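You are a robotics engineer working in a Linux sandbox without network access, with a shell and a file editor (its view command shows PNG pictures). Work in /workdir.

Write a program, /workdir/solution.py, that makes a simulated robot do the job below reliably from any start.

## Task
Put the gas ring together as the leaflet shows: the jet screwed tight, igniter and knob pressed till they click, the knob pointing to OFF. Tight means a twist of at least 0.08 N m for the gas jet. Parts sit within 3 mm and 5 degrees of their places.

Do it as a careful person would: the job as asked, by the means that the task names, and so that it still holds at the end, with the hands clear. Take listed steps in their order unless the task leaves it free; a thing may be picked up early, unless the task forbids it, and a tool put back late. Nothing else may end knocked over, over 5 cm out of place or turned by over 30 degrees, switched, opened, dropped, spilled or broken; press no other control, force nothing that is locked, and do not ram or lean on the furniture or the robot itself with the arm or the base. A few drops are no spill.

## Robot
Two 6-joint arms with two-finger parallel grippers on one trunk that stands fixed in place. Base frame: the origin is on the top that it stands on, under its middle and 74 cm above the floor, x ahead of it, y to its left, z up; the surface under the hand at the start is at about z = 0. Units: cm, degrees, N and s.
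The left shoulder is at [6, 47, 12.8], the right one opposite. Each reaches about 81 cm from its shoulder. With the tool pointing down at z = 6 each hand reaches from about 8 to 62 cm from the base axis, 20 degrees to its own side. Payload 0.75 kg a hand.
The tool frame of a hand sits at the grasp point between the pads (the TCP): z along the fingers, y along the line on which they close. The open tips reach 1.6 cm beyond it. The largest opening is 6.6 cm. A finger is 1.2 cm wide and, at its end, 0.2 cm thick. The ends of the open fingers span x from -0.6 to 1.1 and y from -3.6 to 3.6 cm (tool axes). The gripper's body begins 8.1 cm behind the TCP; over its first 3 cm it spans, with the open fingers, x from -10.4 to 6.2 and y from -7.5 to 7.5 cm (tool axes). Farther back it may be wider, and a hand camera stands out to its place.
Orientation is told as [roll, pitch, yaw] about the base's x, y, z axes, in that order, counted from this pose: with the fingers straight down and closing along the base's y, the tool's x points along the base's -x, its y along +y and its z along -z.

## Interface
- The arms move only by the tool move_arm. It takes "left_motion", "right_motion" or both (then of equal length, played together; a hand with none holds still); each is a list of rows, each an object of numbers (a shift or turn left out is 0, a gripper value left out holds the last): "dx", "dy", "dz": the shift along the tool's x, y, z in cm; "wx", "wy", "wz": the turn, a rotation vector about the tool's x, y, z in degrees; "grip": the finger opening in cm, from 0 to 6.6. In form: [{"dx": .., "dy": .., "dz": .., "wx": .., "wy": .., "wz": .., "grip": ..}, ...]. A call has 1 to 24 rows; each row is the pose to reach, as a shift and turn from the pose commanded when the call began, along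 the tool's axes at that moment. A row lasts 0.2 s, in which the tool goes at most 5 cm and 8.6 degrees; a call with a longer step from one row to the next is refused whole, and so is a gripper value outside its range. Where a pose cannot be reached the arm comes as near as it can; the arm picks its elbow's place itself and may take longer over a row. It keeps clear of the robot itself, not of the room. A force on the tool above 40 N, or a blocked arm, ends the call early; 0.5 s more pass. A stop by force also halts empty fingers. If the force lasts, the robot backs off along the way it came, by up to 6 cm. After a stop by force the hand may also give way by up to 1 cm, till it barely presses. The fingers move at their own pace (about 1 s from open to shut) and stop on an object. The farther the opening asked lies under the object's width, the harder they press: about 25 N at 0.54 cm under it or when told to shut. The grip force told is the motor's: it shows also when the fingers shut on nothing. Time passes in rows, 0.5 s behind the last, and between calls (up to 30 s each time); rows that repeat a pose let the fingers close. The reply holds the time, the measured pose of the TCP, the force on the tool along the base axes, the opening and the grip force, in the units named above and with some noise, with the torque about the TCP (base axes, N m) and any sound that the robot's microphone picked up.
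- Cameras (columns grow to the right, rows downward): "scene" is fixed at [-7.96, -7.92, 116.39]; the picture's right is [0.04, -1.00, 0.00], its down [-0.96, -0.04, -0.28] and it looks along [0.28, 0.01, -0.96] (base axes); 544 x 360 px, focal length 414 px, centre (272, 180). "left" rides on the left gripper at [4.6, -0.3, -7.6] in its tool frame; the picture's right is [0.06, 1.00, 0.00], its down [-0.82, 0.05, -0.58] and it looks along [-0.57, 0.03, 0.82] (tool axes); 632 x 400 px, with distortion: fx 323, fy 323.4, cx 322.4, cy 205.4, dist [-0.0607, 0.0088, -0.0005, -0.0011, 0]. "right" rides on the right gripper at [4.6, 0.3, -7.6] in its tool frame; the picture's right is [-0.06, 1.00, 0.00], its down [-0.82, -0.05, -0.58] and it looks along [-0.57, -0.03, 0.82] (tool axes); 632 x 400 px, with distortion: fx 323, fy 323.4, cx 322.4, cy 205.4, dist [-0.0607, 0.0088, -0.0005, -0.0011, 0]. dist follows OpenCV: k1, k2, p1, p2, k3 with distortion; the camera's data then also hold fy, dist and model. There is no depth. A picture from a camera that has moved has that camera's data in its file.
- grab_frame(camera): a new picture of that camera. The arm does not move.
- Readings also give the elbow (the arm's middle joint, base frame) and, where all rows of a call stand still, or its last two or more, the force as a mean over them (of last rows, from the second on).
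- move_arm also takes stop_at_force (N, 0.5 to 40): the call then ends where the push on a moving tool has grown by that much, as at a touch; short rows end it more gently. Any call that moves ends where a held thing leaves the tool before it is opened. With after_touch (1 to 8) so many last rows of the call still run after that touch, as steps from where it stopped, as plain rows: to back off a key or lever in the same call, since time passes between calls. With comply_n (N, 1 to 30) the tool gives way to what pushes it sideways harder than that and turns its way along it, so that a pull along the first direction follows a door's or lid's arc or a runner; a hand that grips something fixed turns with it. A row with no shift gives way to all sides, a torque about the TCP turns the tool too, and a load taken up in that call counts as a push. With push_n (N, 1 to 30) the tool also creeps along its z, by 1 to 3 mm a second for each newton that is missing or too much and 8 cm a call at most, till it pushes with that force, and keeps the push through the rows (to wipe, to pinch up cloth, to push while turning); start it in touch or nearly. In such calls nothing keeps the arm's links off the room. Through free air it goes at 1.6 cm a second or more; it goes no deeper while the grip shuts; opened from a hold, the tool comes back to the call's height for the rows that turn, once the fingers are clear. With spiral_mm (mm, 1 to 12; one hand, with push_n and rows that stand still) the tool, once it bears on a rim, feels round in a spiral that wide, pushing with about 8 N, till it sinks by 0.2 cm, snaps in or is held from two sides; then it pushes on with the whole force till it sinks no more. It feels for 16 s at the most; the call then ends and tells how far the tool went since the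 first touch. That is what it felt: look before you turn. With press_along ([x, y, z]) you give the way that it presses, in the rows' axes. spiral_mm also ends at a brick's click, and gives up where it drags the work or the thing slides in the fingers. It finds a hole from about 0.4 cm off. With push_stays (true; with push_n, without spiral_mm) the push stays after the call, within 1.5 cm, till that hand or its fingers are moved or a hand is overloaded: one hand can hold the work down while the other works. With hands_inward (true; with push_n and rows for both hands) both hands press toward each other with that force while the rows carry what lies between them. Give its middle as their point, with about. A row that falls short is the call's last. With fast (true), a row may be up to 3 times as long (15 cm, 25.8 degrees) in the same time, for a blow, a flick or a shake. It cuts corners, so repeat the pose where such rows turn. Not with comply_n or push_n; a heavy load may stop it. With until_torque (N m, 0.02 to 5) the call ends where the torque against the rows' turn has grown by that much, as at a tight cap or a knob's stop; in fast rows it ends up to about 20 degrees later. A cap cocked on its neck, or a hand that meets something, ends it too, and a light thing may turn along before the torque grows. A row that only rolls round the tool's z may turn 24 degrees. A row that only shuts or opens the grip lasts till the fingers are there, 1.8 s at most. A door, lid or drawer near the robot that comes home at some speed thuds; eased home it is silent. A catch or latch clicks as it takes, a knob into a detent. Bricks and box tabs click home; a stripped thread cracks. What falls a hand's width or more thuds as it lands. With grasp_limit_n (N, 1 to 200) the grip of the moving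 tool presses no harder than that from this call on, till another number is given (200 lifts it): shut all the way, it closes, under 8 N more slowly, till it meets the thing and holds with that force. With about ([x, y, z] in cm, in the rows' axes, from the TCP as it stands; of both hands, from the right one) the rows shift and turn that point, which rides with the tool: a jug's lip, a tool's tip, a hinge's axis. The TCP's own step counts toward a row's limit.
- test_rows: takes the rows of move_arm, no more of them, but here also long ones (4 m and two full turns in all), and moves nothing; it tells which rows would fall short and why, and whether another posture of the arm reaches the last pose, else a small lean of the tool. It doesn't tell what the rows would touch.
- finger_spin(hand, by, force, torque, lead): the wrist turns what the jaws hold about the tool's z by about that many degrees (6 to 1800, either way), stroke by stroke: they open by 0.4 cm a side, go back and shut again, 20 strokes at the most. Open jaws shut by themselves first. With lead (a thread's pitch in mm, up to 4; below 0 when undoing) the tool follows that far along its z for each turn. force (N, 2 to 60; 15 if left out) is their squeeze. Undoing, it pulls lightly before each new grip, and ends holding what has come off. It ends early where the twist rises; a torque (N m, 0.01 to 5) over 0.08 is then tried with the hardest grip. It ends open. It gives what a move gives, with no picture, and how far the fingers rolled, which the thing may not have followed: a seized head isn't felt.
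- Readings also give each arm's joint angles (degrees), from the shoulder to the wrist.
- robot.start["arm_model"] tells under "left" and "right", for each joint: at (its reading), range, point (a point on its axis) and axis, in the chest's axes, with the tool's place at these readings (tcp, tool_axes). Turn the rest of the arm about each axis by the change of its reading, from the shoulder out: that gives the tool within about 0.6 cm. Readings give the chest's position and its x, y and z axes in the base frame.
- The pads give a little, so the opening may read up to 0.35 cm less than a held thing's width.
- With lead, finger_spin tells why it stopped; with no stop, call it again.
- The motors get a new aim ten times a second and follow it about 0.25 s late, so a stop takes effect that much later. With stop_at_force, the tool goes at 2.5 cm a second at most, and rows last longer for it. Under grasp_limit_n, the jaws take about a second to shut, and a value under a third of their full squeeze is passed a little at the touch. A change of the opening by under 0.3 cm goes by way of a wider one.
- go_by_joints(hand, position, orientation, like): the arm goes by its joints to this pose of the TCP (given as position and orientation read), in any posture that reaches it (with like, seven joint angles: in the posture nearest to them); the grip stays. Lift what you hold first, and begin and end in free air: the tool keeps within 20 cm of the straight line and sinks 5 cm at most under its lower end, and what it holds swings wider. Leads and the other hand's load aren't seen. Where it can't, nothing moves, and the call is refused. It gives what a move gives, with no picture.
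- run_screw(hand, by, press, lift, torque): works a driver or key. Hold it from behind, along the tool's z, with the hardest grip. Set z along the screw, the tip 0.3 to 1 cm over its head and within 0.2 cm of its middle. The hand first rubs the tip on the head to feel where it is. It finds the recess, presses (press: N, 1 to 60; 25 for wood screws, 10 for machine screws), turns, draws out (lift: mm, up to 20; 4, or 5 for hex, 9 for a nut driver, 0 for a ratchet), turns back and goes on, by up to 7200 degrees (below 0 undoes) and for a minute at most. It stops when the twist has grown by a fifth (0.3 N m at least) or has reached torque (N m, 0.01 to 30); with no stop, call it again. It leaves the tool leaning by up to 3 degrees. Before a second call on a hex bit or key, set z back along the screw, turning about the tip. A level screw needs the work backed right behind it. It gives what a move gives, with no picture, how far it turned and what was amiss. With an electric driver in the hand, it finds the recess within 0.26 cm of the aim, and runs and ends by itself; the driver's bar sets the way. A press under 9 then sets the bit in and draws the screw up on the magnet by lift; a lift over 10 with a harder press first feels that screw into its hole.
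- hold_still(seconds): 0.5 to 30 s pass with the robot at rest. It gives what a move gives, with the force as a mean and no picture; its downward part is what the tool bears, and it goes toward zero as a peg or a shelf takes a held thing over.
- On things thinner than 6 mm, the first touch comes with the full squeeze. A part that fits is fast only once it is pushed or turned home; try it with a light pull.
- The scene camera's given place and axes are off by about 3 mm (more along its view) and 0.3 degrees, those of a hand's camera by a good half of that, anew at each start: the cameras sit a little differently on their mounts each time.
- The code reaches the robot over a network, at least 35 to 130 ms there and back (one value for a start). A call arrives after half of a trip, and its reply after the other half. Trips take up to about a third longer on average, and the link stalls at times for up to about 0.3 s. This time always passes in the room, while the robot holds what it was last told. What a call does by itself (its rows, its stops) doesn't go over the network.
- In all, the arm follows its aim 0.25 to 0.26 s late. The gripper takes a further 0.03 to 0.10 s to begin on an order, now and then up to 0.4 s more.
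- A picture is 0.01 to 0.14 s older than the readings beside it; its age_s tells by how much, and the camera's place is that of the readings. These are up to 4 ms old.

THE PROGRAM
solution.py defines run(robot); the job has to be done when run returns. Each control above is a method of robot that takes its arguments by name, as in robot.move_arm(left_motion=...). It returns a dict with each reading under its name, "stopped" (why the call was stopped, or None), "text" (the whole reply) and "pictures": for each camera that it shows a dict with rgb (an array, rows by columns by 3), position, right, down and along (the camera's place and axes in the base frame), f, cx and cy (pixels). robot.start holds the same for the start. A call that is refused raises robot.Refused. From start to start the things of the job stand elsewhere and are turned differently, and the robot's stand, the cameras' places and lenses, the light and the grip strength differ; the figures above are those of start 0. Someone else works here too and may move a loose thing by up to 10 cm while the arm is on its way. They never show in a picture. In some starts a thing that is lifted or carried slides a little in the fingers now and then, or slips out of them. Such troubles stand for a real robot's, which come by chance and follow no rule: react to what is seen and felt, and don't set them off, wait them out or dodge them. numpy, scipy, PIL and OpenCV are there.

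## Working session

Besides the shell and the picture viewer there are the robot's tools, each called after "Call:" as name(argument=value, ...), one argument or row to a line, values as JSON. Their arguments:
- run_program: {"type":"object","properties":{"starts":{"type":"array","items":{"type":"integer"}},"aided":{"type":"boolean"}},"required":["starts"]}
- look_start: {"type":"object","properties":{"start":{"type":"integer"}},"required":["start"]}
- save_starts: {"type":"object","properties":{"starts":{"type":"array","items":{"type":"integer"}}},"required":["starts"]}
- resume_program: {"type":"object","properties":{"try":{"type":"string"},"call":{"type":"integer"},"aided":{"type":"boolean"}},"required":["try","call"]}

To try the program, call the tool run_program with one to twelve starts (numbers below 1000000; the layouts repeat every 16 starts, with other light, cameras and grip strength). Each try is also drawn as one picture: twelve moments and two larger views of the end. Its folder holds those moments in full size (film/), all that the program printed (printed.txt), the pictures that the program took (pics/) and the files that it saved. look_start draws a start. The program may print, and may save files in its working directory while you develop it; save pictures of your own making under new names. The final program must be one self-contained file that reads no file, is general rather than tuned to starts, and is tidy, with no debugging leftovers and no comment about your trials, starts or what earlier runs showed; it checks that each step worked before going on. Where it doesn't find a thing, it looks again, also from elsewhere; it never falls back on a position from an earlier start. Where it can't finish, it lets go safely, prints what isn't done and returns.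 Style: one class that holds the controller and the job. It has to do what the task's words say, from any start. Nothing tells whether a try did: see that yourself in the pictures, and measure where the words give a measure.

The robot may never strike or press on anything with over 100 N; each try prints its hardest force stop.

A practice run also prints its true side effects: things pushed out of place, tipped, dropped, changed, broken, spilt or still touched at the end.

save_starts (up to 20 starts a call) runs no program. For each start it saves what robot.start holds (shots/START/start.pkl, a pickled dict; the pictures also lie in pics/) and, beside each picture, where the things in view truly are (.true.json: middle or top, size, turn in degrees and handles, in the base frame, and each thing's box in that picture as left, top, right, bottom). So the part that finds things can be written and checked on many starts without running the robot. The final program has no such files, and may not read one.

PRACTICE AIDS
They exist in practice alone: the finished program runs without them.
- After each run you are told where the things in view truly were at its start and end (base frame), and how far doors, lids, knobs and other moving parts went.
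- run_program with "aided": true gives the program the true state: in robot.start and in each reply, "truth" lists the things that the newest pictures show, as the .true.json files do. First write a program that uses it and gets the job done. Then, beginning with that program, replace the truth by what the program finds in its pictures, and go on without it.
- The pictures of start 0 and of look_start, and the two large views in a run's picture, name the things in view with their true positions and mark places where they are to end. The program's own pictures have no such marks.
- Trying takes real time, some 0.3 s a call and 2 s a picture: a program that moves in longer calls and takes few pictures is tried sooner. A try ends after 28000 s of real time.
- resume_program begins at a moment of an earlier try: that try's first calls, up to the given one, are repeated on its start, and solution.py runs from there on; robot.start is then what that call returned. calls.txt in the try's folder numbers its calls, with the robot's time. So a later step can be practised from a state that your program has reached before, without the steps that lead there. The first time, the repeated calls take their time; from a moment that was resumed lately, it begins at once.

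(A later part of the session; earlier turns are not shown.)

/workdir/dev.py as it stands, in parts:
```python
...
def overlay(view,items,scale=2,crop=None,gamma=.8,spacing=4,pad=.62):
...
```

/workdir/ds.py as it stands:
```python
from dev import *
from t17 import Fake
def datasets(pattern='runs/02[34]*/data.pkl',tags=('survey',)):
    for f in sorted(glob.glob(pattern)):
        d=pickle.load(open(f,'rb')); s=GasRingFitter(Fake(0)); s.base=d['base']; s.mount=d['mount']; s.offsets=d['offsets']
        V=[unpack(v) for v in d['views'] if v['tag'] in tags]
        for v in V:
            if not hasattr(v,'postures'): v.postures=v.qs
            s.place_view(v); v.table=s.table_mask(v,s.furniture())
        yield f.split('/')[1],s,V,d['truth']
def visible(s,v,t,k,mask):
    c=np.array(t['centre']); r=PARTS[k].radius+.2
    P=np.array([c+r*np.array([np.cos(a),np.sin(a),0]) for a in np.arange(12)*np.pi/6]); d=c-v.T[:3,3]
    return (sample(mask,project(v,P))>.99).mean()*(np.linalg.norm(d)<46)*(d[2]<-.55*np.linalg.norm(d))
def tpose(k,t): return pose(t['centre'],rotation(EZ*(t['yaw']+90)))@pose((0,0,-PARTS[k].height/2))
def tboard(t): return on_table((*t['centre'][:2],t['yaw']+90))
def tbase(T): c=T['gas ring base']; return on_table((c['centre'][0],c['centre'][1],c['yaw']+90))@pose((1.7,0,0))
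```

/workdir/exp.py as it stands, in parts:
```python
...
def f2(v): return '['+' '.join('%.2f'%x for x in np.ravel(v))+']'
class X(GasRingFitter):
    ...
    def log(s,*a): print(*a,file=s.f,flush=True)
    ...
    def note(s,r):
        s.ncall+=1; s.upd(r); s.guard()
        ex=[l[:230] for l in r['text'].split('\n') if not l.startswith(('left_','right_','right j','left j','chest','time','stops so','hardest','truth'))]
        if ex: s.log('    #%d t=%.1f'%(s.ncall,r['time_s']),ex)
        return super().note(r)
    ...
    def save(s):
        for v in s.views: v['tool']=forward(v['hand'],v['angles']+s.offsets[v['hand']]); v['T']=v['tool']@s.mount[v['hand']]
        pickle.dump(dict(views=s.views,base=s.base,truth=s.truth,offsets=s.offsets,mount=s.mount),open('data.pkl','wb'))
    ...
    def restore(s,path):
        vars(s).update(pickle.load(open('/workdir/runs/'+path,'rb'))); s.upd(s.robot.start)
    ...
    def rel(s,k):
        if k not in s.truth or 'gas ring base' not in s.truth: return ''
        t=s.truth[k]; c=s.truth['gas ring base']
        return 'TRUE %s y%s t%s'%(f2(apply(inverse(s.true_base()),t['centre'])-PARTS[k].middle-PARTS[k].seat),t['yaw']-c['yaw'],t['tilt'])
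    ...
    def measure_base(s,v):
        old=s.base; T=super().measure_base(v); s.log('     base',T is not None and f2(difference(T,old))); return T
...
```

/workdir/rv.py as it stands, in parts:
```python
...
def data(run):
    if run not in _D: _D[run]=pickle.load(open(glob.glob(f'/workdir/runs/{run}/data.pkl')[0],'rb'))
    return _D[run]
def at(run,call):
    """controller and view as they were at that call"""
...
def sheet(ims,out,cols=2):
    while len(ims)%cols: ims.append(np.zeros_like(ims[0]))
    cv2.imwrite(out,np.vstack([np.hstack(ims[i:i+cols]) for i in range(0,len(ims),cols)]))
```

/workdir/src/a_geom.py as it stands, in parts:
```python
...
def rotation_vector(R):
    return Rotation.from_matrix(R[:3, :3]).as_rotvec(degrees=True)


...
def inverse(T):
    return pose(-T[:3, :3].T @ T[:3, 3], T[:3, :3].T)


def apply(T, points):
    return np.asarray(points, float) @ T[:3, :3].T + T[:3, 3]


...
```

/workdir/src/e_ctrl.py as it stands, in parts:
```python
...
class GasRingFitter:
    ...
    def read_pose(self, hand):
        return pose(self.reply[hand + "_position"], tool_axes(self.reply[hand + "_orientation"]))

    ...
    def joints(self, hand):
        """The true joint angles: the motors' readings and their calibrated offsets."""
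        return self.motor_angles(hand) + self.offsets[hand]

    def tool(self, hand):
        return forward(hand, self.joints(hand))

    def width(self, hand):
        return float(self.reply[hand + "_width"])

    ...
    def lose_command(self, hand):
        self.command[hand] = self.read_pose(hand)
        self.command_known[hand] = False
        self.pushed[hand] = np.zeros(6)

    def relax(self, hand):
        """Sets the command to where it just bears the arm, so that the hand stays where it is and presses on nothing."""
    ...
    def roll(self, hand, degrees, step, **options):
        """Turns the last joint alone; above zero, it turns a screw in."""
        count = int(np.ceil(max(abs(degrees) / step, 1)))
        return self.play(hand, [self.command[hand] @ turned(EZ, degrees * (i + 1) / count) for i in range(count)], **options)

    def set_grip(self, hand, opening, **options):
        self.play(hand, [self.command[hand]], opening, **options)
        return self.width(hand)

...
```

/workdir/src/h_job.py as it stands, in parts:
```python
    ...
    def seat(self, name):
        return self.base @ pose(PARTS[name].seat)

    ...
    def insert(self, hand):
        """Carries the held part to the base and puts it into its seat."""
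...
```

View /workdir/runs/029_start4/film.png

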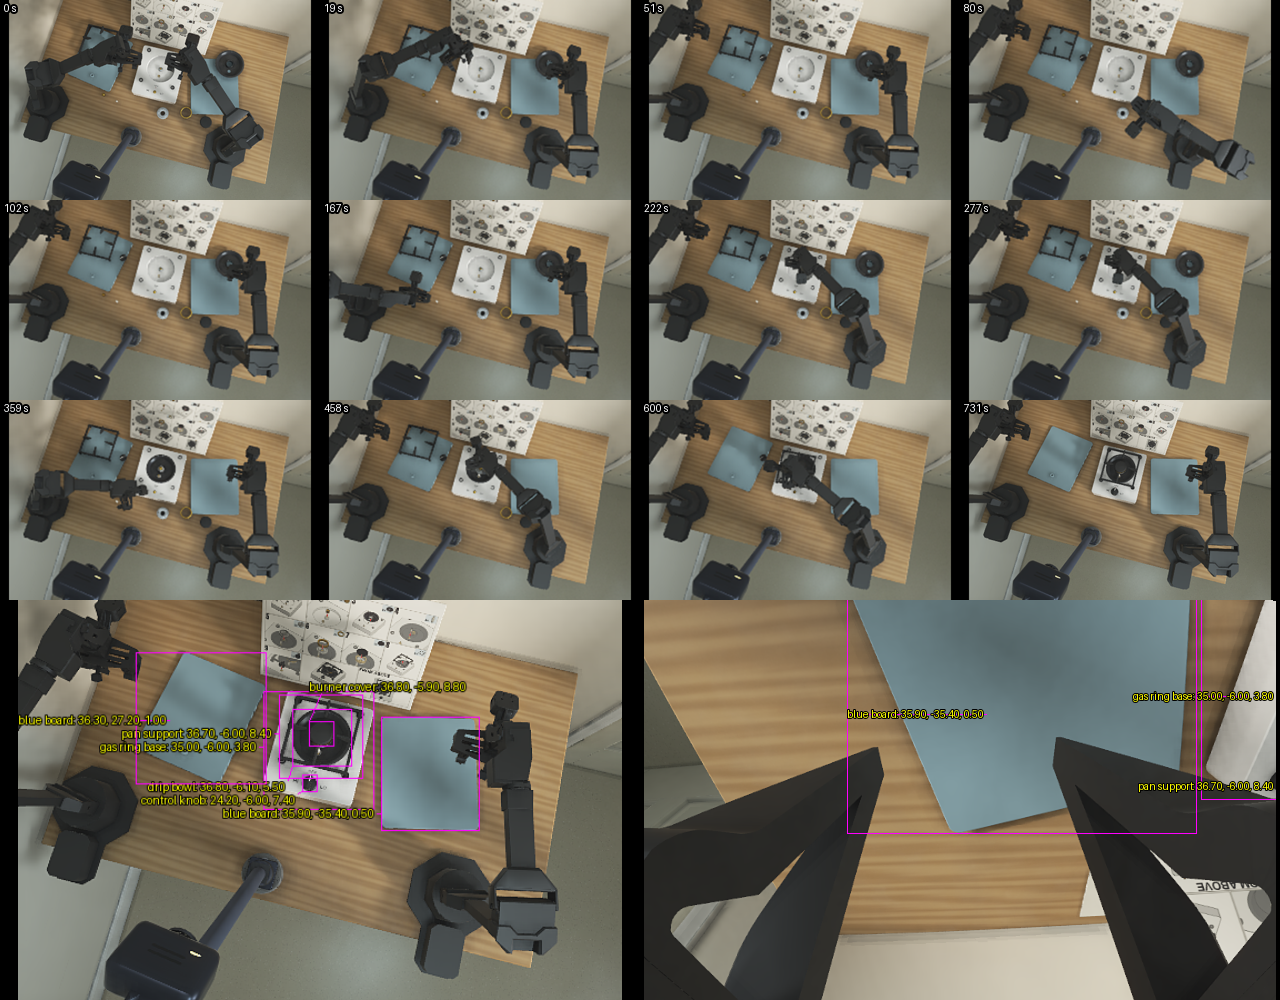

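```bash
cd /workdir; grep -v "^     base" runs/029_start4/log.txt | awk '/CHECKPOINT 357/{f=1} f' | cut -c1-150 | tail -n +14; echo ------; grep -v "^     base\|^      SEEN\|^  load" runs/029_start13/log.txt | cut -c1-150 | awk '/CHECKPOINT.*knob/{exit} {print}' | grep -v "grip_jet\|lined up\|  down\|^    [a-z]"
```

```text
  lowered 10.74 [-0.20 -0.38 10.78 -0.51 -0.46 -0.61] #404 F[1.00 -5.10 2.10] w4.63 TRUE [-1.40 2.20 0.26] y93.0 t1
INSPECT pan support #411 q0.82 SEEN [-1.44 2.02 0.12] y-87.7 t0.2 TRUE [-1.40 2.00 0.16] y92.0 t0 False
located pan support #411 [35.52 -3.50 6.12] err[0.22 0.50 -0.04] T0/0 y1
approach pan support right tilt 0 cost 0.8 pad [0.35 1.05] goal [36.99 -5.49 6.00] T0 real=1177
  down q0.75 err[0.20 0.46 -0.02] T0/0 y1 miss [0.04 0.02 -0.20 -0.60 0.35 -0.03] #423 F[0.80 2.00 0.20] w6.21
  load q0.77 s0.93 [-0.01 -0.05 0.03 0.03 -0.30 0.04] err[0.21 0.40 -0.01] T1/1 y1 #426 F[-1.00 -1.70 -7.00] w4.64
  load q0.76 s0.94 [0.02 -0.01 0.00 -0.24 0.20 -0.01] err[0.22 0.47 0.02] T2/2 y1 #428 F[3.00 5.40 -5.90] w4.64
      SEEN [0.12 0.16 1.38] y-89.8 t2.2 TRUE [0.10 0.10 1.36] y90.0 t2
  load q0.73 s0.91 [-0.02 -0.00 -0.00 0.03 -0.61 -0.02] err[0.25 0.48 -0.01] T1/1 y1 #435 F[2.90 4.70 -6.20] w4.64
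      SEEN [-0.11 0.06 1.26] y-89.9 t0.4 TRUE [-0.10 0.00 1.26] y90.0 t1
  lined up [-0.04 0.01 0.80 -0.17 -0.17 0.26] #441 F[2.10 3.80 -7.30] w4.64
  lowered 0.19 [0.09 0.02 0.17 -0.00 0.25 -0.29] #443 F[-3.50 -6.60 12.40] w4.64 TRUE [0.00 0.00 0.16] y90.0 t0
  load q0.72 s0.89 [-0.01 0.01 0.00 -0.26 -0.18 -0.11] err[0.31 0.49 -0.04] T0/0 y0 #444 F[-3.50 -6.60 12.40] w4.64
      SEEN [0.12 0.01 0.16] y-90.1 t0.6 TRUE [0.00 0.00 0.16] y90.0 t0
  press_home True #444 F[-3.50 -6.60 12.40] w4.64
INSPECT pan support #448 q0.77 SEEN [0.02 0.02 0.14] y-90.2 t0.2 TRUE [0.00 0.00 0.16] y90.0 t0 True
CHECKPOINT 448 control knob t=626 real=1266
located control knob #453 [39.11 15.82 0.97] err[-0.07 0.51 -0.08] T1/0 y1
approach control knob left tilt 10 cost 0.9 pad [0.35 1.05] goal [24.47 -5.66 6.20] T0 real=1283
  down q0.75 err[-0.01 0.49 -0.06] T1/0 y1 miss [0.02 -0.02 0.09 0.04 0.23 -0.08] #462 F[0.20 -1.20 3.90] w3.24
  load q0.69 s0.90 [0.08 0.01 -0.02 -0.74 -0.48 -0.24] err[-0.13 0.54 -0.04] T0/0 y1 #465 F[0.10 -0.60 -1.30] w1.27
    #466 t=652.6 ['heard: thud', 'stopped in row 19 (left hand): the held thing left the tool; the commanded pose is now the measured one']
!! TROUBLE in try_part #466 the control knob slipped out of the fingers
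  examine failed control knob #471 2 [26.57 11.86 0.00] err[0.17 -6.54 -1.05] T0/0 y-80
located control knob #475 [26.22 18.72 1.12] err[-0.18 0.35 0.07] T2/0 y0
approach control knob left tilt 10 cost 0.8 pad [0.35 1.05] goal [24.47 -5.66 6.20] T0 real=1344
  down q0.68 err[-0.14 0.33 0.01] T4/0 y1 miss [0.06 -0.03 0.04 -0.17 0.02 0.24] #484 F[1.00 0.30 2.80] w3.19
  load q0.70 s0.82 [0.03 0.01 -0.09 -0.16 -3.55 2.82] err[-0.11 0.46 0.14] T7/0 y1 #487 F[1.10 -0.30 -1.70] w1.31
  load q0.68 s0.84 [0.03 0.00 -0.14 -0.34 -0.16 0.13] err[0.29 0.32 0.27] T1/7 y1 #489 F[-1.30 5.90 -2.30] w1.31
      SEEN [-0.01 0.14 3.95] y-0.3 t0.6 TRUE [-0.10 0.10 3.75] y0.0 t7
  load q0.70 s0.83 [0.00 -0.00 -0.01 0.05 -0.33 0.11] err[0.27 0.37 0.33] T0/7 y1 #494 F[0.90 -6.00 0.70] w1.31
      SEEN [-0.02 -0.08 1.79] y-0.1 t0.5 TRUE [-0.10 0.00 1.55] y0.0 t7
  lined up [0.02 -0.03 1.50 0.64 0.21 -0.04] #500 F[0.70 -2.50 0.70] w1.31
  lowered 0.59 [0.00 -0.09 0.59 -0.51 -0.12 -0.00] #503 F[1.10 -4.00 3.90] w1.31 TRUE [-0.10 0.00 0.45] y1.0 t8
    #504 t=704.8 ['the left tool went since the first touch: [0.06, 0.0, -0.36]', 'heard: snap', 'stopped in row 2 (left hand): it sank and bears agai
  SPIRAL [0.08 0.00 -0.38 -0.28 -0.23 0.64] #504 F[-0.60 1.70 1.30] w1.31 TRUE [-0.00 0.00 0.05] y0.0 t1
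  press_home True #504 F[-0.60 1.70 1.30] w1.31
INSPECT control knob #508 q0.82 SEEN [-0.00 0.02 0.16] y-0.3 t0.1 TRUE [-0.00 0.00 0.05] y0.0 t0 True
INSPECT burner cover #512 q0.61 SEEN [0.09 0.15 0.05] y15.1 t1.0 TRUE [0.10 0.10 0.05] y227.0 t0 True
located burner cover #512 [36.96 -5.38 8.10] err[0.16 0.53 0.00] T1/0
INSPECT pan support #516 q0.82 SEEN [0.00 0.08 0.16] y-90.1 t0.1 TRUE [0.00 0.00 0.16] y90.0 t0 True
located pan support #516 [37.00 -5.43 6.16] err[0.30 0.57 -0.00] T0/0 y1
END t=731 real=1510 calls 518 ['gas jet', 'drip bowl', 'igniter', 'burner body', 'flame crown', 'burner cover', 'pan support', 'control knob']
------
calib [1.05 -0.20 0.00 0.00 0.00 -0.04]
survey: wall-base 63.7 boards 2 missing []
CHECKPOINT 59 gas jet t=97 real=166
located gas jet #64 [16.38 34.92 0.15] err[0.77 -0.28 0.08] T1/0
approach gas jet left tilt 5 cost 1.3 pad [0.35 1.05] goal [37.75 8.80 5.62] T0 real=202
  lowered 0.00 [0.06 -0.03 0.00 0.03 -0.28 -0.19] #83 F[0.80 0.00 7.40] w1.61 TRUE [0.00 0.00 0.35] y219.0 t0
  press_home True #84 F[0.80 0.00 7.40] w1.61
INSPECT gas jet #88 q0.76 SEEN [0.06 -0.02 0.20] y-0.3 t0.7 TRUE [0.00 0.00 0.35] y219.0 t0 True
approach gas jet left tilt 0 cost 0.0 pad [0.   1.05] goal [37.82 8.92 5.82] T0 real=249
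    #113 t=202.9 ['stopped in row 21 (left hand): the torque grew by the amount asked; the commanded pose is now the measured one']
  twist 0.072 TRUE [0.00 0.00 0.05] y208.0 t0
    #125 t=214.8 ['stopped in row 3 (left hand): the torque grew by the amount asked; the commanded pose is now the measured one']
  twist 0.075 TRUE [0.00 0.00 0.05] y208.0 t0
    #138 t=225.4 ['stopped in row 3 (left hand): the torque grew by the amount asked; the commanded pose is now the measured one']
  twist 0.067 TRUE [0.00 0.00 0.05] y204.0 t0
    #151 t=235.9 ['stopped in row 3 (left hand): the torque grew by the amount asked; the commanded pose is now the measured one']
  twist 0.068 TRUE [0.00 0.00 0.05] y204.0 t0
    #164 t=246.6 ['stopped in row 3 (left hand): the torque grew by the amount asked; the commanded pose is now the measured one']
  twist 0.070 TRUE [0.00 0.00 0.05] y204.0 t0
    #177 t=257.2 ['stopped in row 3 (left hand): the torque grew by the amount asked; the commanded pose is now the measured one']
  twist 0.075 TRUE [0.00 0.00 0.05] y204.0 t0
    #190 t=267.9 ['stopped in row 3 (left hand): the torque grew by the amount asked; the commanded pose is now the measured one']
  twist 0.088 TRUE [0.00 0.00 0.05] y204.0 t0
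    #203 t=278.4 ['stopped in row 3 (left hand): the torque grew by the amount asked; the commanded pose is now the measured one']
  twist 0.085 TRUE [0.00 0.00 0.05] y204.0 t0
    #215 t=288.2 ['stopped in row 3 (left hand): the torque grew by the amount asked; the commanded pose is now the measured one']
  twist 0.073 TRUE [0.00 0.00 0.05] y204.0 t0
    #227 t=298.2 ['stopped in row 2 (left hand): the torque grew by the amount asked; the commanded pose is now the measured one']
  twist 0.087 TRUE [0.00 0.00 0.05] y204.0 t0
    #239 t=308.2 ['stopped in row 3 (left hand): the torque grew by the amount asked; the commanded pose is now the measured one']
  twist 0.078 TRUE [0.00 0.00 0.05] y204.0 t0
    #251 t=318.1 ['stopped in row 3 (left hand): the torque grew by the amount asked; the commanded pose is now the measured one']
  twist 0.087 TRUE [0.00 0.00 0.05] y204.0 t0
    #265 t=329.6 ['stopped in row 3 (left hand): the torque grew by the amount asked; the commanded pose is now the measured one']
INSPECT gas jet #269 q0.78 SEEN [0.03 0.03 -0.03] y-0.0 t1.3 TRUE [0.00 0.00 0.05] y204.0 t0 True
INSPECT gas jet #273 q0.64 SEEN [0.07 0.01 -0.02] y-0.0 t1.6 TRUE [0.00 0.00 0.05] y204.0 t0 True
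located gas jet #273 [37.88 9.02 5.60] err[1.20 0.04 -0.07] T2/0
approach gas jet left tilt 0 cost 0.2 pad [0.   1.05] goal [37.83 9.03 5.62] T0 real=574
    #284 t=349.4 ['stopped in row 2 (left hand): the torque grew by the amount asked; the commanded pose is now the measured one']
  twist 0.125 TRUE [0.00 0.00 0.05] y211.0 t0
  twist 0.087 TRUE [0.00 0.00 0.05] y211.0 t0
    #307 t=372.1 ['stopped in row 15 (left hand): the torque grew by the amount asked; the commanded pose is now the measured one']
  twist 0.090 TRUE [0.00 0.00 0.05] y204.0 t0
    #320 t=384.4 ['stopped in row 3 (left hand): the torque grew by the amount asked; the commanded pose is now the measured one']
  twist 0.093 TRUE [0.00 0.00 0.05] y204.0 t0
    #332 t=394.4 ['stopped in row 3 (left hand): the torque grew by the amount asked; the commanded pose is now the measured one']
  twist 0.077 TRUE [0.00 0.00 0.05] y204.0 t0
    #346 t=405.7 ['stopped in row 3 (left hand): the torque grew by the amount asked; the commanded pose is now the measured one']
  twist 0.058 TRUE [0.00 0.00 0.05] y204.0 t0
    #359 t=416.2 ['stopped in row 3 (left hand): the torque grew by the amount asked; the commanded pose is now the measured one']
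  twist 0.107 TRUE [0.00 0.00 0.05] y204.0 t0
  twist 0.080 TRUE [0.00 0.00 0.05] y204.0 t0
    #382 t=435.0 ['stopped in row 3 (left hand): the torque grew by the amount asked; the commanded pose is now the measured one']
  twist 0.097 TRUE [0.00 0.00 0.05] y204.0 t0
    #394 t=444.7 ['stopped in row 3 (left hand): the torque grew by the amount asked; the commanded pose is now the measured one']
  twist 0.078 TRUE [0.00 0.00 0.05] y204.0 t0
    #406 t=454.6 ['stopped in row 3 (left hand): the torque grew by the amount asked; the commanded pose is now the measured one']
  twist 0.087 TRUE [0.00 0.00 0.05] y204.0 t0
    #419 t=465.4 ['stopped in row 3 (left hand): the torque grew by the amount asked; the commanded pose is now the measured one']
  twist 0.085 TRUE [0.00 0.00 0.05] y204.0 t0
    #433 t=477.1 ['stopped in row 3 (left hand): the torque grew by the amount asked; the commanded pose is now the measured one']
  twist 0.078 TRUE [0.00 0.00 0.05] y204.0 t0
    #447 t=488.3 ['stopped in row 2 (left hand): the torque grew by the amount asked; the commanded pose is now the measured one']
  twist 0.100 TRUE [0.00 0.00 0.05] y204.0 t0
    #460 t=498.8 ['stopped in row 3 (left hand): the torque grew by the amount asked; the commanded pose is now the measured one']
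  twist 0.097 TRUE [0.00 0.00 0.05] y204.0 t0
    #473 t=509.9 ['stopped in row 3 (left hand): the torque grew by the amount asked; the commanded pose is now the measured one']
INSPECT gas jet #477 q0.82 SEEN [0.02 0.06 -0.09] y0.0 t0.9 TRUE [0.00 0.00 0.05] y204.0 t0 True
INSPECT gas jet #481 q0.73 SEEN [0.15 -0.00 -0.11] y0.0 t0.3 TRUE [0.00 0.00 0.05] y204.0 t0 True
located gas jet #481 [37.98 9.03 5.51] err[1.27 0.03 -0.16] T0/0
approach gas jet left tilt 0 cost 0.2 pad [0.   1.05] goal [37.82 9.03 5.62] T0 real=876
    #494 t=530.9 ['stopped in row 2 (left hand): the torque grew by the amount asked; the commanded pose is now the measured one']
  twist 0.108 TRUE [0.00 0.00 0.05] y211.0 t0
  twist 0.110 TRUE [0.00 0.00 0.05] y211.0 t0
  twist 0.128 TRUE [0.00 0.00 0.05] y211.0 t0
  twist 0.100 TRUE [0.00 0.00 0.05] y211.0 t0
INSPECT gas jet #538 q0.82 SEEN [0.02 0.08 -0.11] y0.0 t0.9 TRUE [0.00 0.00 0.05] y211.0 t0 True
CHECKPOINT 538 drip bowl t=566 real=954
located drip bowl #543 [46.00 -25.00 0.83] err[0.80 -0.30 -0.25] T0/0 y-0
approach drip bowl right tilt -25 cost 2.8 pad [0.35 1.05] goal [37.79 8.96 4.57] T0 real=966
  lowered 1.09 [0.11 0.18 1.09 0.46 -0.14 -0.29] #568 F[0.00 0.70 2.50] w3.91 TRUE [0.20 0.30 0.91] y-3.0 t1
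    #569 t=608.8 ['the right tool went since the first touch: [-0.12, 0.01, -0.79]', 'stopped in row 2 (right hand): it sank and bears again, or is he
  SPIRAL [-0.12 0.00 -0.81 0.80 0.60 -0.22] #569 F[1.80 1.00 0.90] w3.90 TRUE [0.00 0.30 0.12] y0.0 t1
  press_home False #570 F[1.80 1.00 0.90] w3.90
  lowered 0.06 [0.14 0.10 0.07 0.35 -0.39 -0.13] #593 F[0.20 0.00 1.70] w3.90 TRUE [0.20 -0.10 0.21] y-1.0 t1
  press_home True #594 F[0.20 0.00 1.70] w3.90
INSPECT drip bowl #598 q0.56 SEEN [0.15 -0.02 -0.06] y-0.5 t0.1 TRUE [0.10 0.00 0.12] y-1.0 t0 True
CHECKPOINT 598 igniter t=632 real=1108
located igniter #603 [39.38 26.10 0.06] err[0.88 -0.11 0.04] T0/0
approach igniter left tilt 0 cost 0.0 pad [0.35 1.05] goal [34.07 8.78 4.66] T0 real=1123
    #625 t=663.0 ['heard: snap']
  lowered -0.07 [0.12 -0.04 -0.07 0.02 -0.05 0.28] #625 F[-1.40 2.70 11.60] w0.89 TRUE [-0.01 0.00 0.06] y212.0 t0
  press_home True #625 F[-1.40 2.70 11.60] w0.89
INSPECT igniter #629 q0.76 SEEN [-0.03 0.05 0.15] y-14.7 t0.6 TRUE [-0.01 0.00 0.06] y212.0 t0 True
CHECKPOINT 629 burner body t=666 real=1175
located burner body #634 [17.24 -21.66 -0.09] err[0.84 -0.18 -0.11] T1/0
approach burner body right tilt 30 cost 2.1 pad [0.35 1.05] goal [37.79 8.90 4.57] T0 real=1190
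  lowered 0.10 [0.03 0.14 0.11 0.48 -0.29 0.10] #665 F[0.40 -0.10 1.40] w5.92 TRUE [0.10 0.00 0.14] y155.0 t4
!! TROUBLE in try_part #666 the base does not show
  lowered 0.49 [-0.09 -0.05 0.49 -0.09 0.30 0.28] #674 F[-0.40 -1.20 16.70] w5.90 TRUE [-20.40 -30.50 -4.56] y-10.0 t0
  examine failed burner body #683 2 [17.11 -21.78 -0.15] err[2.24 -5.25 -0.17] T1/0
  examine failed burner body #687 2 [16.54 -19.39 -0.17] err[1.66 -2.93 -0.18] T2/0
located burner body #691 [15.72 -16.63 -0.09] err[0.83 -0.12 -0.10] T0/0
approach burner body left tilt -25 cost 1.9 pad [0.35 1.05] goal [37.76 8.77 4.57] T0 real=1347
  lowered 0.94 [0.21 -0.13 0.95 -0.53 -0.68 0.02] #727 F[-0.70 -0.80 0.50] w5.92 TRUE [0.20 -0.10 1.04] y21.0 t1
    #728 t=790.1 ['the left tool went since the first touch: [0.0, 0.01, -0.57]', 'stopped in row 2 (left hand): it sank and bears again, or is held f
  SPIRAL [-0.01 -0.06 -0.92 -0.73 -0.77 0.33] #728 F[-2.10 0.90 2.50] w5.92 TRUE [0.10 -0.10 0.14] y21.0 t4
  press_home False #729 F[-2.10 0.90 2.50] w5.92
  lowered 0.12 [0.07 -0.08 0.12 -0.09 -0.16 0.24] #739 F[-5.50 4.60 10.10] w5.92 TRUE [0.10 0.00 0.04] y21.0 t1
  press_home True #740 F[-5.50 4.60 10.10] w5.92
INSPECT burner body #744 q0.71 SEEN [-0.02 -0.09 0.01] y30.2 t0.4 TRUE [0.00 0.00 0.04] y21.0 t0 True
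CHECKPOINT 744 flame crown t=803 real=1476
located flame crown #749 [31.64 -32.86 0.90] err[0.74 -0.26 -0.19] T0/0
approach flame crown right tilt -30 cost 3.4 pad [0.35 1.05] goal [37.86 9.07 7.43] T0 real=1487
  lowered 0.01 [0.11 0.05 0.01 0.41 -0.21 -0.05] #770 F[2.10 4.00 1.60] w5.89 TRUE [0.10 0.00 0.06] y121.0 t0
  press_home True #771 F[2.10 4.00 1.60] w5.89
INSPECT flame crown #775 q0.68 SEEN [0.09 0.05 -0.01] y-89.7 t1.1 TRUE [0.10 0.10 0.06] y122.0 t0 True
CHECKPOINT 775 burner cover t=839 real=1551
located burner cover #779 [21.71 -7.62 -0.02] err[0.90 -0.23 -0.02] T1/0
approach burner cover left tilt -10 cost 1.5 pad [0.35 1.05] goal [37.78 8.77 8.05] T0 real=1560
  lowered 0.86 [0.35 0.06 0.86 -0.18 -0.59 0.05] #807 F[1.60 -1.40 5.90] w5.90 TRUE [0.80 0.30 0.65] y11.0 t2
    #808 t=895.2 ['the left tool went since the first touch: [-1.03, -0.11, -0.42]', 'stopped in row 2 (left hand): it sank and bears again, or is hel
  SPIRAL [-1.03 -0.14 -0.42 -1.12 -0.75 0.44] #808 F[0.00 -0.50 0.60] w5.90 TRUE [-0.20 0.20 0.25] y10.0 t2
  press_home False #809 F[0.00 -0.50 0.60] w5.90
  lowered 0.66 [0.35 0.24 0.66 0.04 -0.80 0.15] #823 F[-0.20 2.30 7.70] w5.90 TRUE [0.50 0.40 0.55] y10.0 t2
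    #824 t=922.2 ['the left tool went since the first touch: [-0.49, -0.27, -0.5]', 'stopped in row 2 (left hand): it sank and bears again, or is held
  SPIRAL [-0.49 -0.26 -0.49 -0.49 0.34 -1.96] #824 F[0.10 -1.20 0.90] w5.90 TRUE [0.00 0.20 0.05] y8.0 t1
  press_home True #825 F[0.10 -1.20 0.90] w5.90
INSPECT burner cover #829 q0.57 SEEN [-0.13 0.03 0.12] y103.2 t0.5 TRUE [0.00 0.10 0.05] y8.0 t0 True
CHECKPOINT 829 pan support t=925 real=1866
located pan support #833 [41.72 39.64 1.49] err[0.82 -0.35 0.33] T0/0 y-0
approach pan support left tilt -5 cost 0.7 pad [0.35 1.05] goal [37.90 9.05 6.00] T0 real=1875
  lowered 0.10 [0.09 -0.06 0.07 -0.32 -0.28 0.28] #866 F[1.40 -1.50 1.90] w4.68 TRUE [0.00 0.00 0.16] y-90.0 t0
  press_home True #867 F[1.40 -1.50 1.90] w4.68
INSPECT pan support #871 q0.69 SEEN [-0.01 -0.03 0.14] y0.3 t0.1 TRUE [0.00 0.00 0.16] y-90.0 t0 True
```

```bash
cd /workdir; grep -v "^     base" runs/029_start13/log.txt | awk '/CHECKPOINT.*knob/{f=1} f' | cut -c1-150 | head -75
```

```text
CHECKPOINT 871 control knob t=966 real=1953
located control knob #875 [23.08 38.39 1.08] err[0.68 -0.31 0.03] T0/0 y-0
approach control knob left tilt 0 cost 0.1 pad [0.35 1.05] goal [25.37 9.08 6.20] T0 real=1964
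  down q0.81 err[0.70 -0.20 -0.02] T1/0 y1 miss [0.00 0.03 0.09 0.12 0.13 -0.14] #883 F[-0.40 -0.10 1.70] w3.18
  load q0.66 s0.82 [0.04 0.01 -0.17 0.01 -2.32 -1.24] err[0.74 -0.23 0.12] T2/0 y0 #886 F[0.20 0.30 -1.80] w1.28
  load q0.76 s0.96 [0.00 -0.00 0.05 0.22 1.28 0.01] err[1.12 -0.16 -0.00] T1/2 y-1 #888 F[-1.20 3.50 -0.90] w1.28
      SEEN [-0.08 0.00 3.70] y-0.5 t1.0 TRUE [-0.10 0.10 3.65] y0.0 t2
  load q0.67 s0.81 [0.00 0.00 -0.02 -0.01 -0.40 0.10] err[1.09 -0.10 0.01] T1/1 y-0 #891 F[0.10 0.30 0.70] w1.28
!! TROUBLE in try_part #891 the base does not show
Traceback (most recent call last):
  File "/workdir/exp.py", line 104, in dev_run
    s.run()
    ~~~~~^^
  File "/tmp/_all_1000.py", line 2028, in run
    if any(self.attempt(self.get_ready) for _ in range(3)) and all(self.assemble(name) for name in PARTS):
                                                               ~~~^^^^^^^^^^^^^^^^^^^^^^^^^^^^^^^^^^^^^^^
  File "/tmp/_all_1000.py", line 2028, in <genexpr>
    if any(self.attempt(self.get_ready) for _ in range(3)) and all(self.assemble(name) for name in PARTS):
                                                                   ~~~~~~~~~~~~~^^^^^^
  File "/workdir/exp.py", line 58, in assemble
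    s.check(k); return super().assemble(k)
                       ~~~~~~~~~~~~~~~~^^^
  File "/tmp/_all_1000.py", line 2014, in assemble
    self.recover()
    ~~~~~~~~~~~~^^
  File "/tmp/_all_1000.py", line 1994, in recover
    self.put_aside(hand)
    ~~~~~~~~~~~~~~^^^^^^
  File "/tmp/_all_1000.py", line 1979, in put_aside
    self.attempt(self.withdraw, hand, 2.0)
    ~~~~~~~~~~~~^^^^^^^^^^^^^^^^^^^^^^^^^^
  File "/workdir/exp.py", line 48, in attempt
    s.trouble0=s.trouble; s.trouble=None; r=super().attempt(step,*a)
                                            ~~~~~~~~~~~~~~~^^^^^^^^^
  File "/tmp/_all_1000.py", line 1971, in attempt
    return step(*arguments)
  File "/tmp/_all_1000.py", line 1792, in withdraw
    self.glide(hand, shifted(self.tool(hand), height * self.way_up(self.tool(hand))))
    ~~~~~~~~~~^^^^^^^^^^^^^^^^^^^^^^^^^^^^^^^^^^^^^^^^^^^^^^^^^^^^^^^^^^^^^^^^^^^^^^^
  File "/tmp/_all_1000.py", line 1030, in glide
    return self.follow(hand, path, **options)
           ~~~~~~~~~~~^^^^^^^^^^^^^^^^^^^^^^^
  File "/tmp/_all_1000.py", line 1013, in follow
    if not self.play(hand, commands[first:first + 24], grip, **options):
           ~~~~~~~~~^^^^^^^^^^^^^^^^^^^^^^^^^^^^^^^^^^^^^^^^^^^^^^^^^^^
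  File "/tmp/_all_1000.py", line 954, in play
    reply = self.note(self.robot.move_arm(**{hand + "_motion": rows}, **options))
  File "/workdir/exp.py", line 16, in note
    s.ncall+=1; s.upd(r); s.guard()
                          ~~~~~~~^^
  File "/workdir/exp.py", line 11, in guard
    if time.time()-s.t0>s.LIMIT or s.ntrouble>s.TROUBLES or os.path.exists('/workdir/STOP'): raise SystemError('dev guard')
                                                                                             ^^^^^^^^^^^^^^^^^^^^^^^^^^^^^^
SystemError: dev guard

END t=990 real=2000 calls 892 ['gas jet', 'drip bowl', 'igniter', 'burner body', 'flame crown', 'burner cover', 'pan support']
```

```bash
cd /workdir; grep -n "grip_jet\|twist\|INSPECT gas\|stopped in row" runs/029_start13/log.txt | cut -c1-110 | awk 'NR<14 || (NR>42 && NR<60)'; echo; awk '/#568/{f=1} /#571/{f=0} f' runs/029_start13/log.txt | cut -c1-130 | head -8;  awk '/approach burner body left/{f=1} /press_home/{if(f){print; exit}} f' runs/029_start13/log.txt | cut -c1-130 | tail -12; awk '/approach burner cover left/{f=1} /INSPECT/{if(f){print; exit}} f' runs/029_start13/log.txt | cut -c1-130
```

```text
29:INSPECT gas jet #88 q0.76 SEEN [0.06 -0.02 0.20] y-0.3 t0.7 TRUE [0.00 0.00 0.35] y219.0 t0 True
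32:  grip_jet [0.05 0.02 0.21] #98 F[0.60 -1.30 0.00] w1.59 TRUE [0.00 0.00 0.35] y219.0 t0
33:  grip_jet [0.05 -0.11 0.31] #103 F[-2.50 2.30 2.20] w1.57 TRUE [0.00 0.00 0.25] y-68.0 t0
34:  grip_jet [0.06 0.00 0.16] #108 F[-0.40 1.00 0.90] w1.60 TRUE [0.00 0.00 0.15] y6.0 t0
35:  grip_jet [0.05 0.07 0.03] #112 F[0.40 1.60 1.20] w1.58 TRUE [0.00 0.00 0.05] y81.0 t0
36:    #113 t=202.9 ['stopped in row 21 (left hand): the torque grew by the amount asked; the commanded pose i
37:  grip_jet [0.06 -0.08 -0.04] #117 F[-0.30 1.80 0.00] w1.58 TRUE [0.00 0.00 0.05] y209.0 t0
38:  twist 0.072 TRUE [0.00 0.00 0.05] y208.0 t0
39:    #125 t=214.8 ['stopped in row 3 (left hand): the torque grew by the amount asked; the commanded pose is
40:  grip_jet [0.04 0.07 0.03] #130 F[-1.00 0.90 -0.50] w1.59 TRUE [0.00 0.00 0.05] y208.0 t0
41:  twist 0.075 TRUE [0.00 0.00 0.05] y208.0 t0
42:    #138 t=225.4 ['stopped in row 3 (left hand): the torque grew by the amount asked; the commanded pose is
43:  grip_jet [0.07 -0.09 0.06] #143 F[-0.60 -0.10 0.40] w1.59 TRUE [0.00 0.00 0.05] y204.0 t0
74:INSPECT gas jet #269 q0.78 SEEN [0.03 0.03 -0.03] y-0.0 t1.3 TRUE [0.00 0.00 0.05] y204.0 t0 True
76:INSPECT gas jet #273 q0.64 SEEN [0.07 0.01 -0.02] y-0.0 t1.6 TRUE [0.00 0.00 0.05] y204.0 t0 True
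80:  grip_jet [-0.00 -0.02 -0.17] #283 F[1.40 -1.60 0.80] w1.62 TRUE [0.00 0.00 0.05] y204.0 t0
81:    #284 t=349.4 ['stopped in row 2 (left hand): the torque grew by the amount asked; the commanded pose is
82:  grip_jet [0.00 -0.04 -0.12] #289 F[-0.20 0.10 -1.60] w1.55 TRUE [0.00 0.00 0.05] y213.0 t0
83:  twist 0.125 TRUE [0.00 0.00 0.05] y211.0 t0
84:  grip_jet [0.02 -0.10 -0.09] #299 F[2.80 -2.40 0.20] w1.60 TRUE [0.00 0.00 0.05] y211.0 t0
85:  twist 0.087 TRUE [0.00 0.00 0.05] y211.0 t0
86:    #307 t=372.1 ['stopped in row 15 (left hand): the torque grew by the amount asked; the commanded pose i
87:  grip_jet [0.01 -0.02 0.05] #312 F[-2.80 2.10 0.60] w1.62 TRUE [0.00 0.00 0.05] y204.0 t0
88:  twist 0.090 TRUE [0.00 0.00 0.05] y204.0 t0
89:    #320 t=384.4 ['stopped in row 3 (left hand): the torque grew by the amount asked; the commanded pose is
90:  grip_jet [0.03 -0.00 0.09] #324 F[-1.10 1.70 0.10] w1.63 TRUE [0.00 0.00 0.05] y204.0 t0
91:  twist 0.093 TRUE [0.00 0.00 0.05] y204.0 t0
92:    #332 t=394.4 ['stopped in row 3 (left hand): the torque grew by the amount asked; the commanded pose is
93:  grip_jet [0.02 -0.03 -0.13] #338 F[-0.50 1.50 0.90] w1.61 TRUE [0.00 0.00 0.05] y204.0 t0
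94:  twist 0.077 TRUE [0.00 0.00 0.05] y204.0 t0

  lowered 1.09 [0.11 0.18 1.09 0.46 -0.14 -0.29] #568 F[0.00 0.70 2.50] w3.91 TRUE [0.20 0.30 0.91] y-3.0 t1
    #569 t=608.8 ['the right tool went since the first touch: [-0.12, 0.01, -0.79]', 'stopped in row 2 (right hand): it sank and b
  SPIRAL [-0.12 0.00 -0.81 0.80 0.60 -0.22] #569 F[1.80 1.00 0.90] w3.90 TRUE [0.00 0.30 0.12] y0.0 t1
  load q0.17 s0.10 [-0.05 -0.01 0.24 0.31 0.65 -2.18] err[1.16 -0.05 -0.04] T0/1 y1 #570 F[1.80 1.00 0.90] w3.90
     base [-0.05 -0.20 0.04 -0.03 -0.05 -0.03]
      SEEN [0.12 0.51 0.04] y1.3 t0.1 TRUE [0.00 0.30 0.12] y0.0 t1
  press_home False #570 F[1.80 1.00 0.90] w3.90
  load q0.49 s0.69 [-0.01 0.00 0.00 0.04 0.18 0.04] err[1.16 -0.08 -0.08] T1/1 y1 #573 F[-1.30 -2.90 -2.30] w3.90
      SEEN [0.13 -0.20 3.78] y29.4 t1.6 TRUE [0.00 -0.10 3.94] y21.0 t1
  load q0.63 s0.79 [0.05 -0.00 -0.09 -0.04 1.05 0.04] err[1.12 -0.07 -0.05] T1/1 #716 F[1.40 -1.50 -2.10] w5.92
     base [-0.01 0.04 0.02 0.26 -0.07 -0.02]
      SEEN [-0.07 -0.07 2.45] y29.7 t1.2 TRUE [-0.10 0.10 2.54] y21.0 t1
  lined up [-0.10 0.08 1.75 0.88 1.45 0.16] #724 F[-0.30 -1.10 -1.70] w5.92
  lowered 0.94 [0.21 -0.13 0.95 -0.53 -0.68 0.02] #727 F[-0.70 -0.80 0.50] w5.92 TRUE [0.20 -0.10 1.04] y21.0 t1
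    #728 t=790.1 ['the left tool went since the first touch: [0.0, 0.01, -0.57]', 'stopped in row 2 (left hand): it sank and bears
  SPIRAL [-0.01 -0.06 -0.92 -0.73 -0.77 0.33] #728 F[-2.10 0.90 2.50] w5.92 TRUE [0.10 -0.10 0.14] y21.0 t4
  load q0.31 s0.39 [-0.04 -0.00 -0.07 -0.21 2.76 0.25] err[1.26 -0.05 -0.00] T1/4 #729 F[-2.10 0.90 2.50] w5.92
     base [-0.01 0.07 0.06 0.24 0.06 -0.04]
      SEEN [0.29 -0.26 0.07] y30.2 t0.9 TRUE [0.10 -0.10 0.14] y21.0 t4
  press_home False #729 F[-2.10 0.90 2.50] w5.92
approach burner cover left tilt -10 cost 1.5 pad [0.35 1.05] goal [37.78 8.77 8.05] T0 real=1560
  down q0.45 err[1.39 -0.16 -0.13] T0/0 miss [-0.01 0.04 -0.18 0.07 0.22 -0.10] #789 F[0.00 -0.20 -1.20] w6.57
  load q0.71 s0.78 [-0.03 0.01 0.01 -0.25 -0.27 0.12] err[1.33 -0.14 -0.16] T0/0 #792 F[-0.80 -2.10 -4.00] w5.90
  load q0.55 s0.66 [0.08 -0.01 -0.04 -0.21 -1.03 0.10] err[0.99 -0.09 0.07] T1/0 #794 F[-1.80 4.00 -2.70] w5.90
     base [0.12 0.26 0.02 -0.06 0.06 0.25]
      SEEN [-0.23 -0.14 2.87] y104.5 t1.4 TRUE [0.00 0.00 2.85] y11.0 t0
  load q0.37 s0.12 [0.26 0.00 -0.20 0.36 -2.46 -0.09] err[0.76 -0.13 0.22] T2/2 #798 F[-1.10 0.90 -0.50] w5.90
     base [-0.01 0.04 0.01 -0.06 0.11 0.00]
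      SEEN [-0.22 -0.06 1.33] y105.2 t2.4 TRUE [0.20 0.20 1.15] y11.0 t2
  lined up [0.04 -0.00 0.99 -0.41 1.27 -0.05] #806 F[-1.50 3.00 2.00] w5.90
  lowered 0.86 [0.35 0.06 0.86 -0.18 -0.59 0.05] #807 F[1.60 -1.40 5.90] w5.90 TRUE [0.80 0.30 0.65] y11.0 t2
    #808 t=895.2 ['the left tool went since the first touch: [-1.03, -0.11, -0.42]', 'stopped in row 2 (left hand): it sank and be
  SPIRAL [-1.03 -0.14 -0.42 -1.12 -0.75 0.44] #808 F[0.00 -0.50 0.60] w5.90 TRUE [-0.20 0.20 0.25] y10.0 t2
  load q0.31 s0.40 [-0.35 0.00 0.02 -0.06 -1.80 0.02] err[1.10 -0.03 0.19] T3/2 #809 F[0.00 -0.50 0.60] w5.90
     base [0.01 -0.01 -0.03 0.03 0.10 0.10]
      SEEN [-0.31 0.04 0.50] y105.4 t3.2 TRUE [-0.20 0.20 0.25] y10.0 t2
  press_home False #809 F[0.00 -0.50 0.60] w5.90
  load q0.30 s0.45 [0.01 0.01 0.09 0.07 0.95 -0.02] err[1.09 -0.05 0.11] T1/1 #812 F[-1.90 1.90 -2.20] w5.90
     base [-0.04 -0.00 -0.02 -0.04 0.11 -0.09]
      SEEN [-0.39 0.22 1.47] y105.3 t1.4 TRUE [-0.30 0.40 1.35] y10.0 t1
  load q0.46 s0.43 [0.01 -0.01 0.01 -0.10 2.20 0.03] err[1.07 -0.02 0.04] T1/2 #814 F[-0.10 1.70 -0.90] w5.90
     base [0.00 0.02 -0.02 -0.06 0.10 -0.00]
      SEEN [0.05 0.02 1.42] y105.0 t1.0 TRUE [0.20 0.20 1.35] y10.0 t2
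  lined up [-0.04 -0.00 0.91 -0.40 -0.01 -0.24] #822 F[1.10 -2.50 -1.70] w5.90
  lowered 0.66 [0.35 0.24 0.66 0.04 -0.80 0.15] #823 F[-0.20 2.30 7.70] w5.90 TRUE [0.50 0.40 0.55] y10.0 t2
    #824 t=922.2 ['the left tool went since the first touch: [-0.49, -0.27, -0.5]', 'stopped in row 2 (left hand): it sank and bea
  SPIRAL [-0.49 -0.26 -0.49 -0.49 0.34 -1.96] #824 F[0.10 -1.20 0.90] w5.90 TRUE [0.00 0.20 0.05] y8.0 t1
  load q0.58 s0.72 [0.00 0.00 0.03 0.34 0.49 -0.13] err[1.09 -0.06 0.05] T1/1 #825 F[0.10 -1.20 0.90] w5.90
     base [0.02 -0.03 -0.03 -0.00 0.07 0.11]
      SEEN [-0.15 0.03 0.14] y103.2 t1.0 TRUE [0.00 0.20 0.05] y8.0 t1
  press_home True #825 F[0.10 -1.20 0.90] w5.90
     base [-0.06 -0.04 -0.01 -0.08 0.12 -0.15]
INSPECT burner cover #829 q0.57 SEEN [-0.13 0.03 0.12] y103.2 t0.5 TRUE [0.00 0.10 0.05] y8.0 t0 True
```

```bash
cd /workdir; cat > /tmp/t.py <<'EOF'
import sys; sys.path.insert(0,'/workdir')
from rv import *
import exp,dev
ims=[]
fe=dev.fit_edges
def spy(*a,**k):
    r=fe(*a,**k); print('    ',r[0],r[2][0]); return r
dev.fit_edges=spy
for run,c in (('029_start13',666),('029_start13',891)):
    s,v=at(run,c); print(c); seen=s.measure_base(v)
    ims.append(overlay(v,[(BASE,s.base)],scale=1.3,spacing=8,gamma=.6))
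d=data('029_start13')
for c in (88,273):
    s,v=at('029_start13',c); im=overlay(v,[(PARTS[JET].solids,s.places[JET])],crop=520,spacing=1000,pad=1.0); ims.append(np.pad(im,((0,0),(0,301),(0,0))))
sheet(ims,'v/a.png',2)
EOF
python3 /tmp/t.py
```

```text
666
     [-0.03  0.01  0.01  0.02  0.03 -0.09] namespace(share=np.float64(0.7297297297297297), count=27, quality=np.float64(0.6080544409320418))
     [-0.    0.03  0.01  0.02  0.03 -0.1 ] namespace(share=np.float64(0.7297297297297297), count=27, quality=np.float64(0.6087596698691314))
     [-0.03  0.01  0.01  0.02  0.03 -0.09] namespace(share=np.float64(0.7297297297297297), count=27, quality=np.float64(0.6083883976922735))
891
     [-0.01  0.11 -0.08 -0.01 -0.04  0.24] namespace(share=np.float64(0.53125), count=17, quality=np.float64(0.4621709963028773))
     [ 0.08 -0.13 -0.07  0.08 -0.08 -0.34] namespace(share=np.float64(0.5151515151515151), count=17, quality=np.float64(0.38369897571702827))
     [-0.01  0.12 -0.08 -0.   -0.04  0.28] namespace(share=np.float64(0.5625), count=18, quality=np.float64(0.46740842059601334))
```

View /workdir/v/a.png

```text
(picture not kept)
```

```bash
cd /workdir; ls runs/029_start13/*.pkl runs/029_start4/*.pkl; sed -n 108,114p runs/029_start13/calls.txt; cat > solution.py <<'EOF'
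import sys; sys.path.insert(0,'/workdir')
from exp import *
def run(robot):
    s=X(robot); s.restore('029_start13/state_538.pkl'); s.ncall=112; h='left'; s.lose_command(h); s.fitted=[]
    def lag(): return rotation_vector(inverse(s.read_pose(h))@s.command[h])[2]
    def say(m):
        T=s.tool(h); s.log('%-12s'%m,'q6 %.1f'%s.joints(h)[5],'lag %.2f'%lag(),'pad',f2(apply(T,(0,0,1.05))-s.seat(JET)[:3,3]),'w%.2f'%s.width(h),'G',s.reply[h+'_grip_force'],'Tq',s.reply[h+'_wrist_torque'][2],s.rel(JET)[22:-3])
    s.log=lambda *a: print(*a,file=s.f,flush=True) if not str(a[0]).startswith('    #') else None
    def regrip(q=None):
        s.set_grip(h,2.7)
        if not s.command_known[h]: s.relax(h)
        if q is not None: s.roll(h,s.joints(h)[5]-q-2,23); s.roll(h,2,2)
        s.set_grip(h,0)
    try:
        say('start'); ok=s.roll(h,288,12,until_torque=.06); say('stroke %s'%ok); s.set_grip(h,2.7); say('open')
        for q in range(100,65,-3): regrip(q); say('phase')
        for tq in (.06,.08,.1,.12,.15,.2):
            for step in (2,8):
                regrip(100); ok=s.roll(h,24,step,until_torque=tq); say('t%.2f s%d %s'%(tq,step,'thru' if ok else 'STOP'))
        regrip(100); say('grip')
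        for k in range(14): s.roll(h,2,2); say(' fwd')
        regrip(100); say('grip')
        for k in range(12): s.roll(h,-1.5,2); say(' back')
        for tq,f in ((.1,60),(.15,60),(.3,60)):
            s.set_grip(h,2.7); s.lose_command(h); r=s.note(robot.finger_spin(hand=h,by=120,force=f,torque=tq,lead=1.0)); s.lose_command(h); say('spin %.2f'%tq)
            s.log([l[:200] for l in r['text'].split('\n') if not l.startswith(('left_','right_','right j','left j','chest','time','stops so','hardest','truth'))])
    finally: s.save()
EOF
```

```text
runs/029_start13/data.pkl
runs/029_start13/state_538.pkl
runs/029_start13/state_59.pkl
runs/029_start13/state_598.pkl
runs/029_start13/state_629.pkl
runs/029_start13/state_744.pkl
runs/029_start13/state_775.pkl
runs/029_start13/state_829.pkl
runs/029_start13/state_871.pkl
runs/029_start4/data.pkl
runs/029_start4/state_172.pkl
runs/029_start4/state_216.pkl
runs/029_start4/state_255.pkl
runs/029_start4/state_292.pkl
runs/029_start4/state_324.pkl
runs/029_start4/state_357.pkl
runs/029_start4/state_448.pkl
runs/029_start4/state_71.pkl
108 187.8 s move_arm
109 193.2 s move_arm
110 194.2 s move_arm
111 197.3 s move_arm
112 198.3 s move_arm
113 202.9 s move_arm
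114 203.9 s move_arm
```

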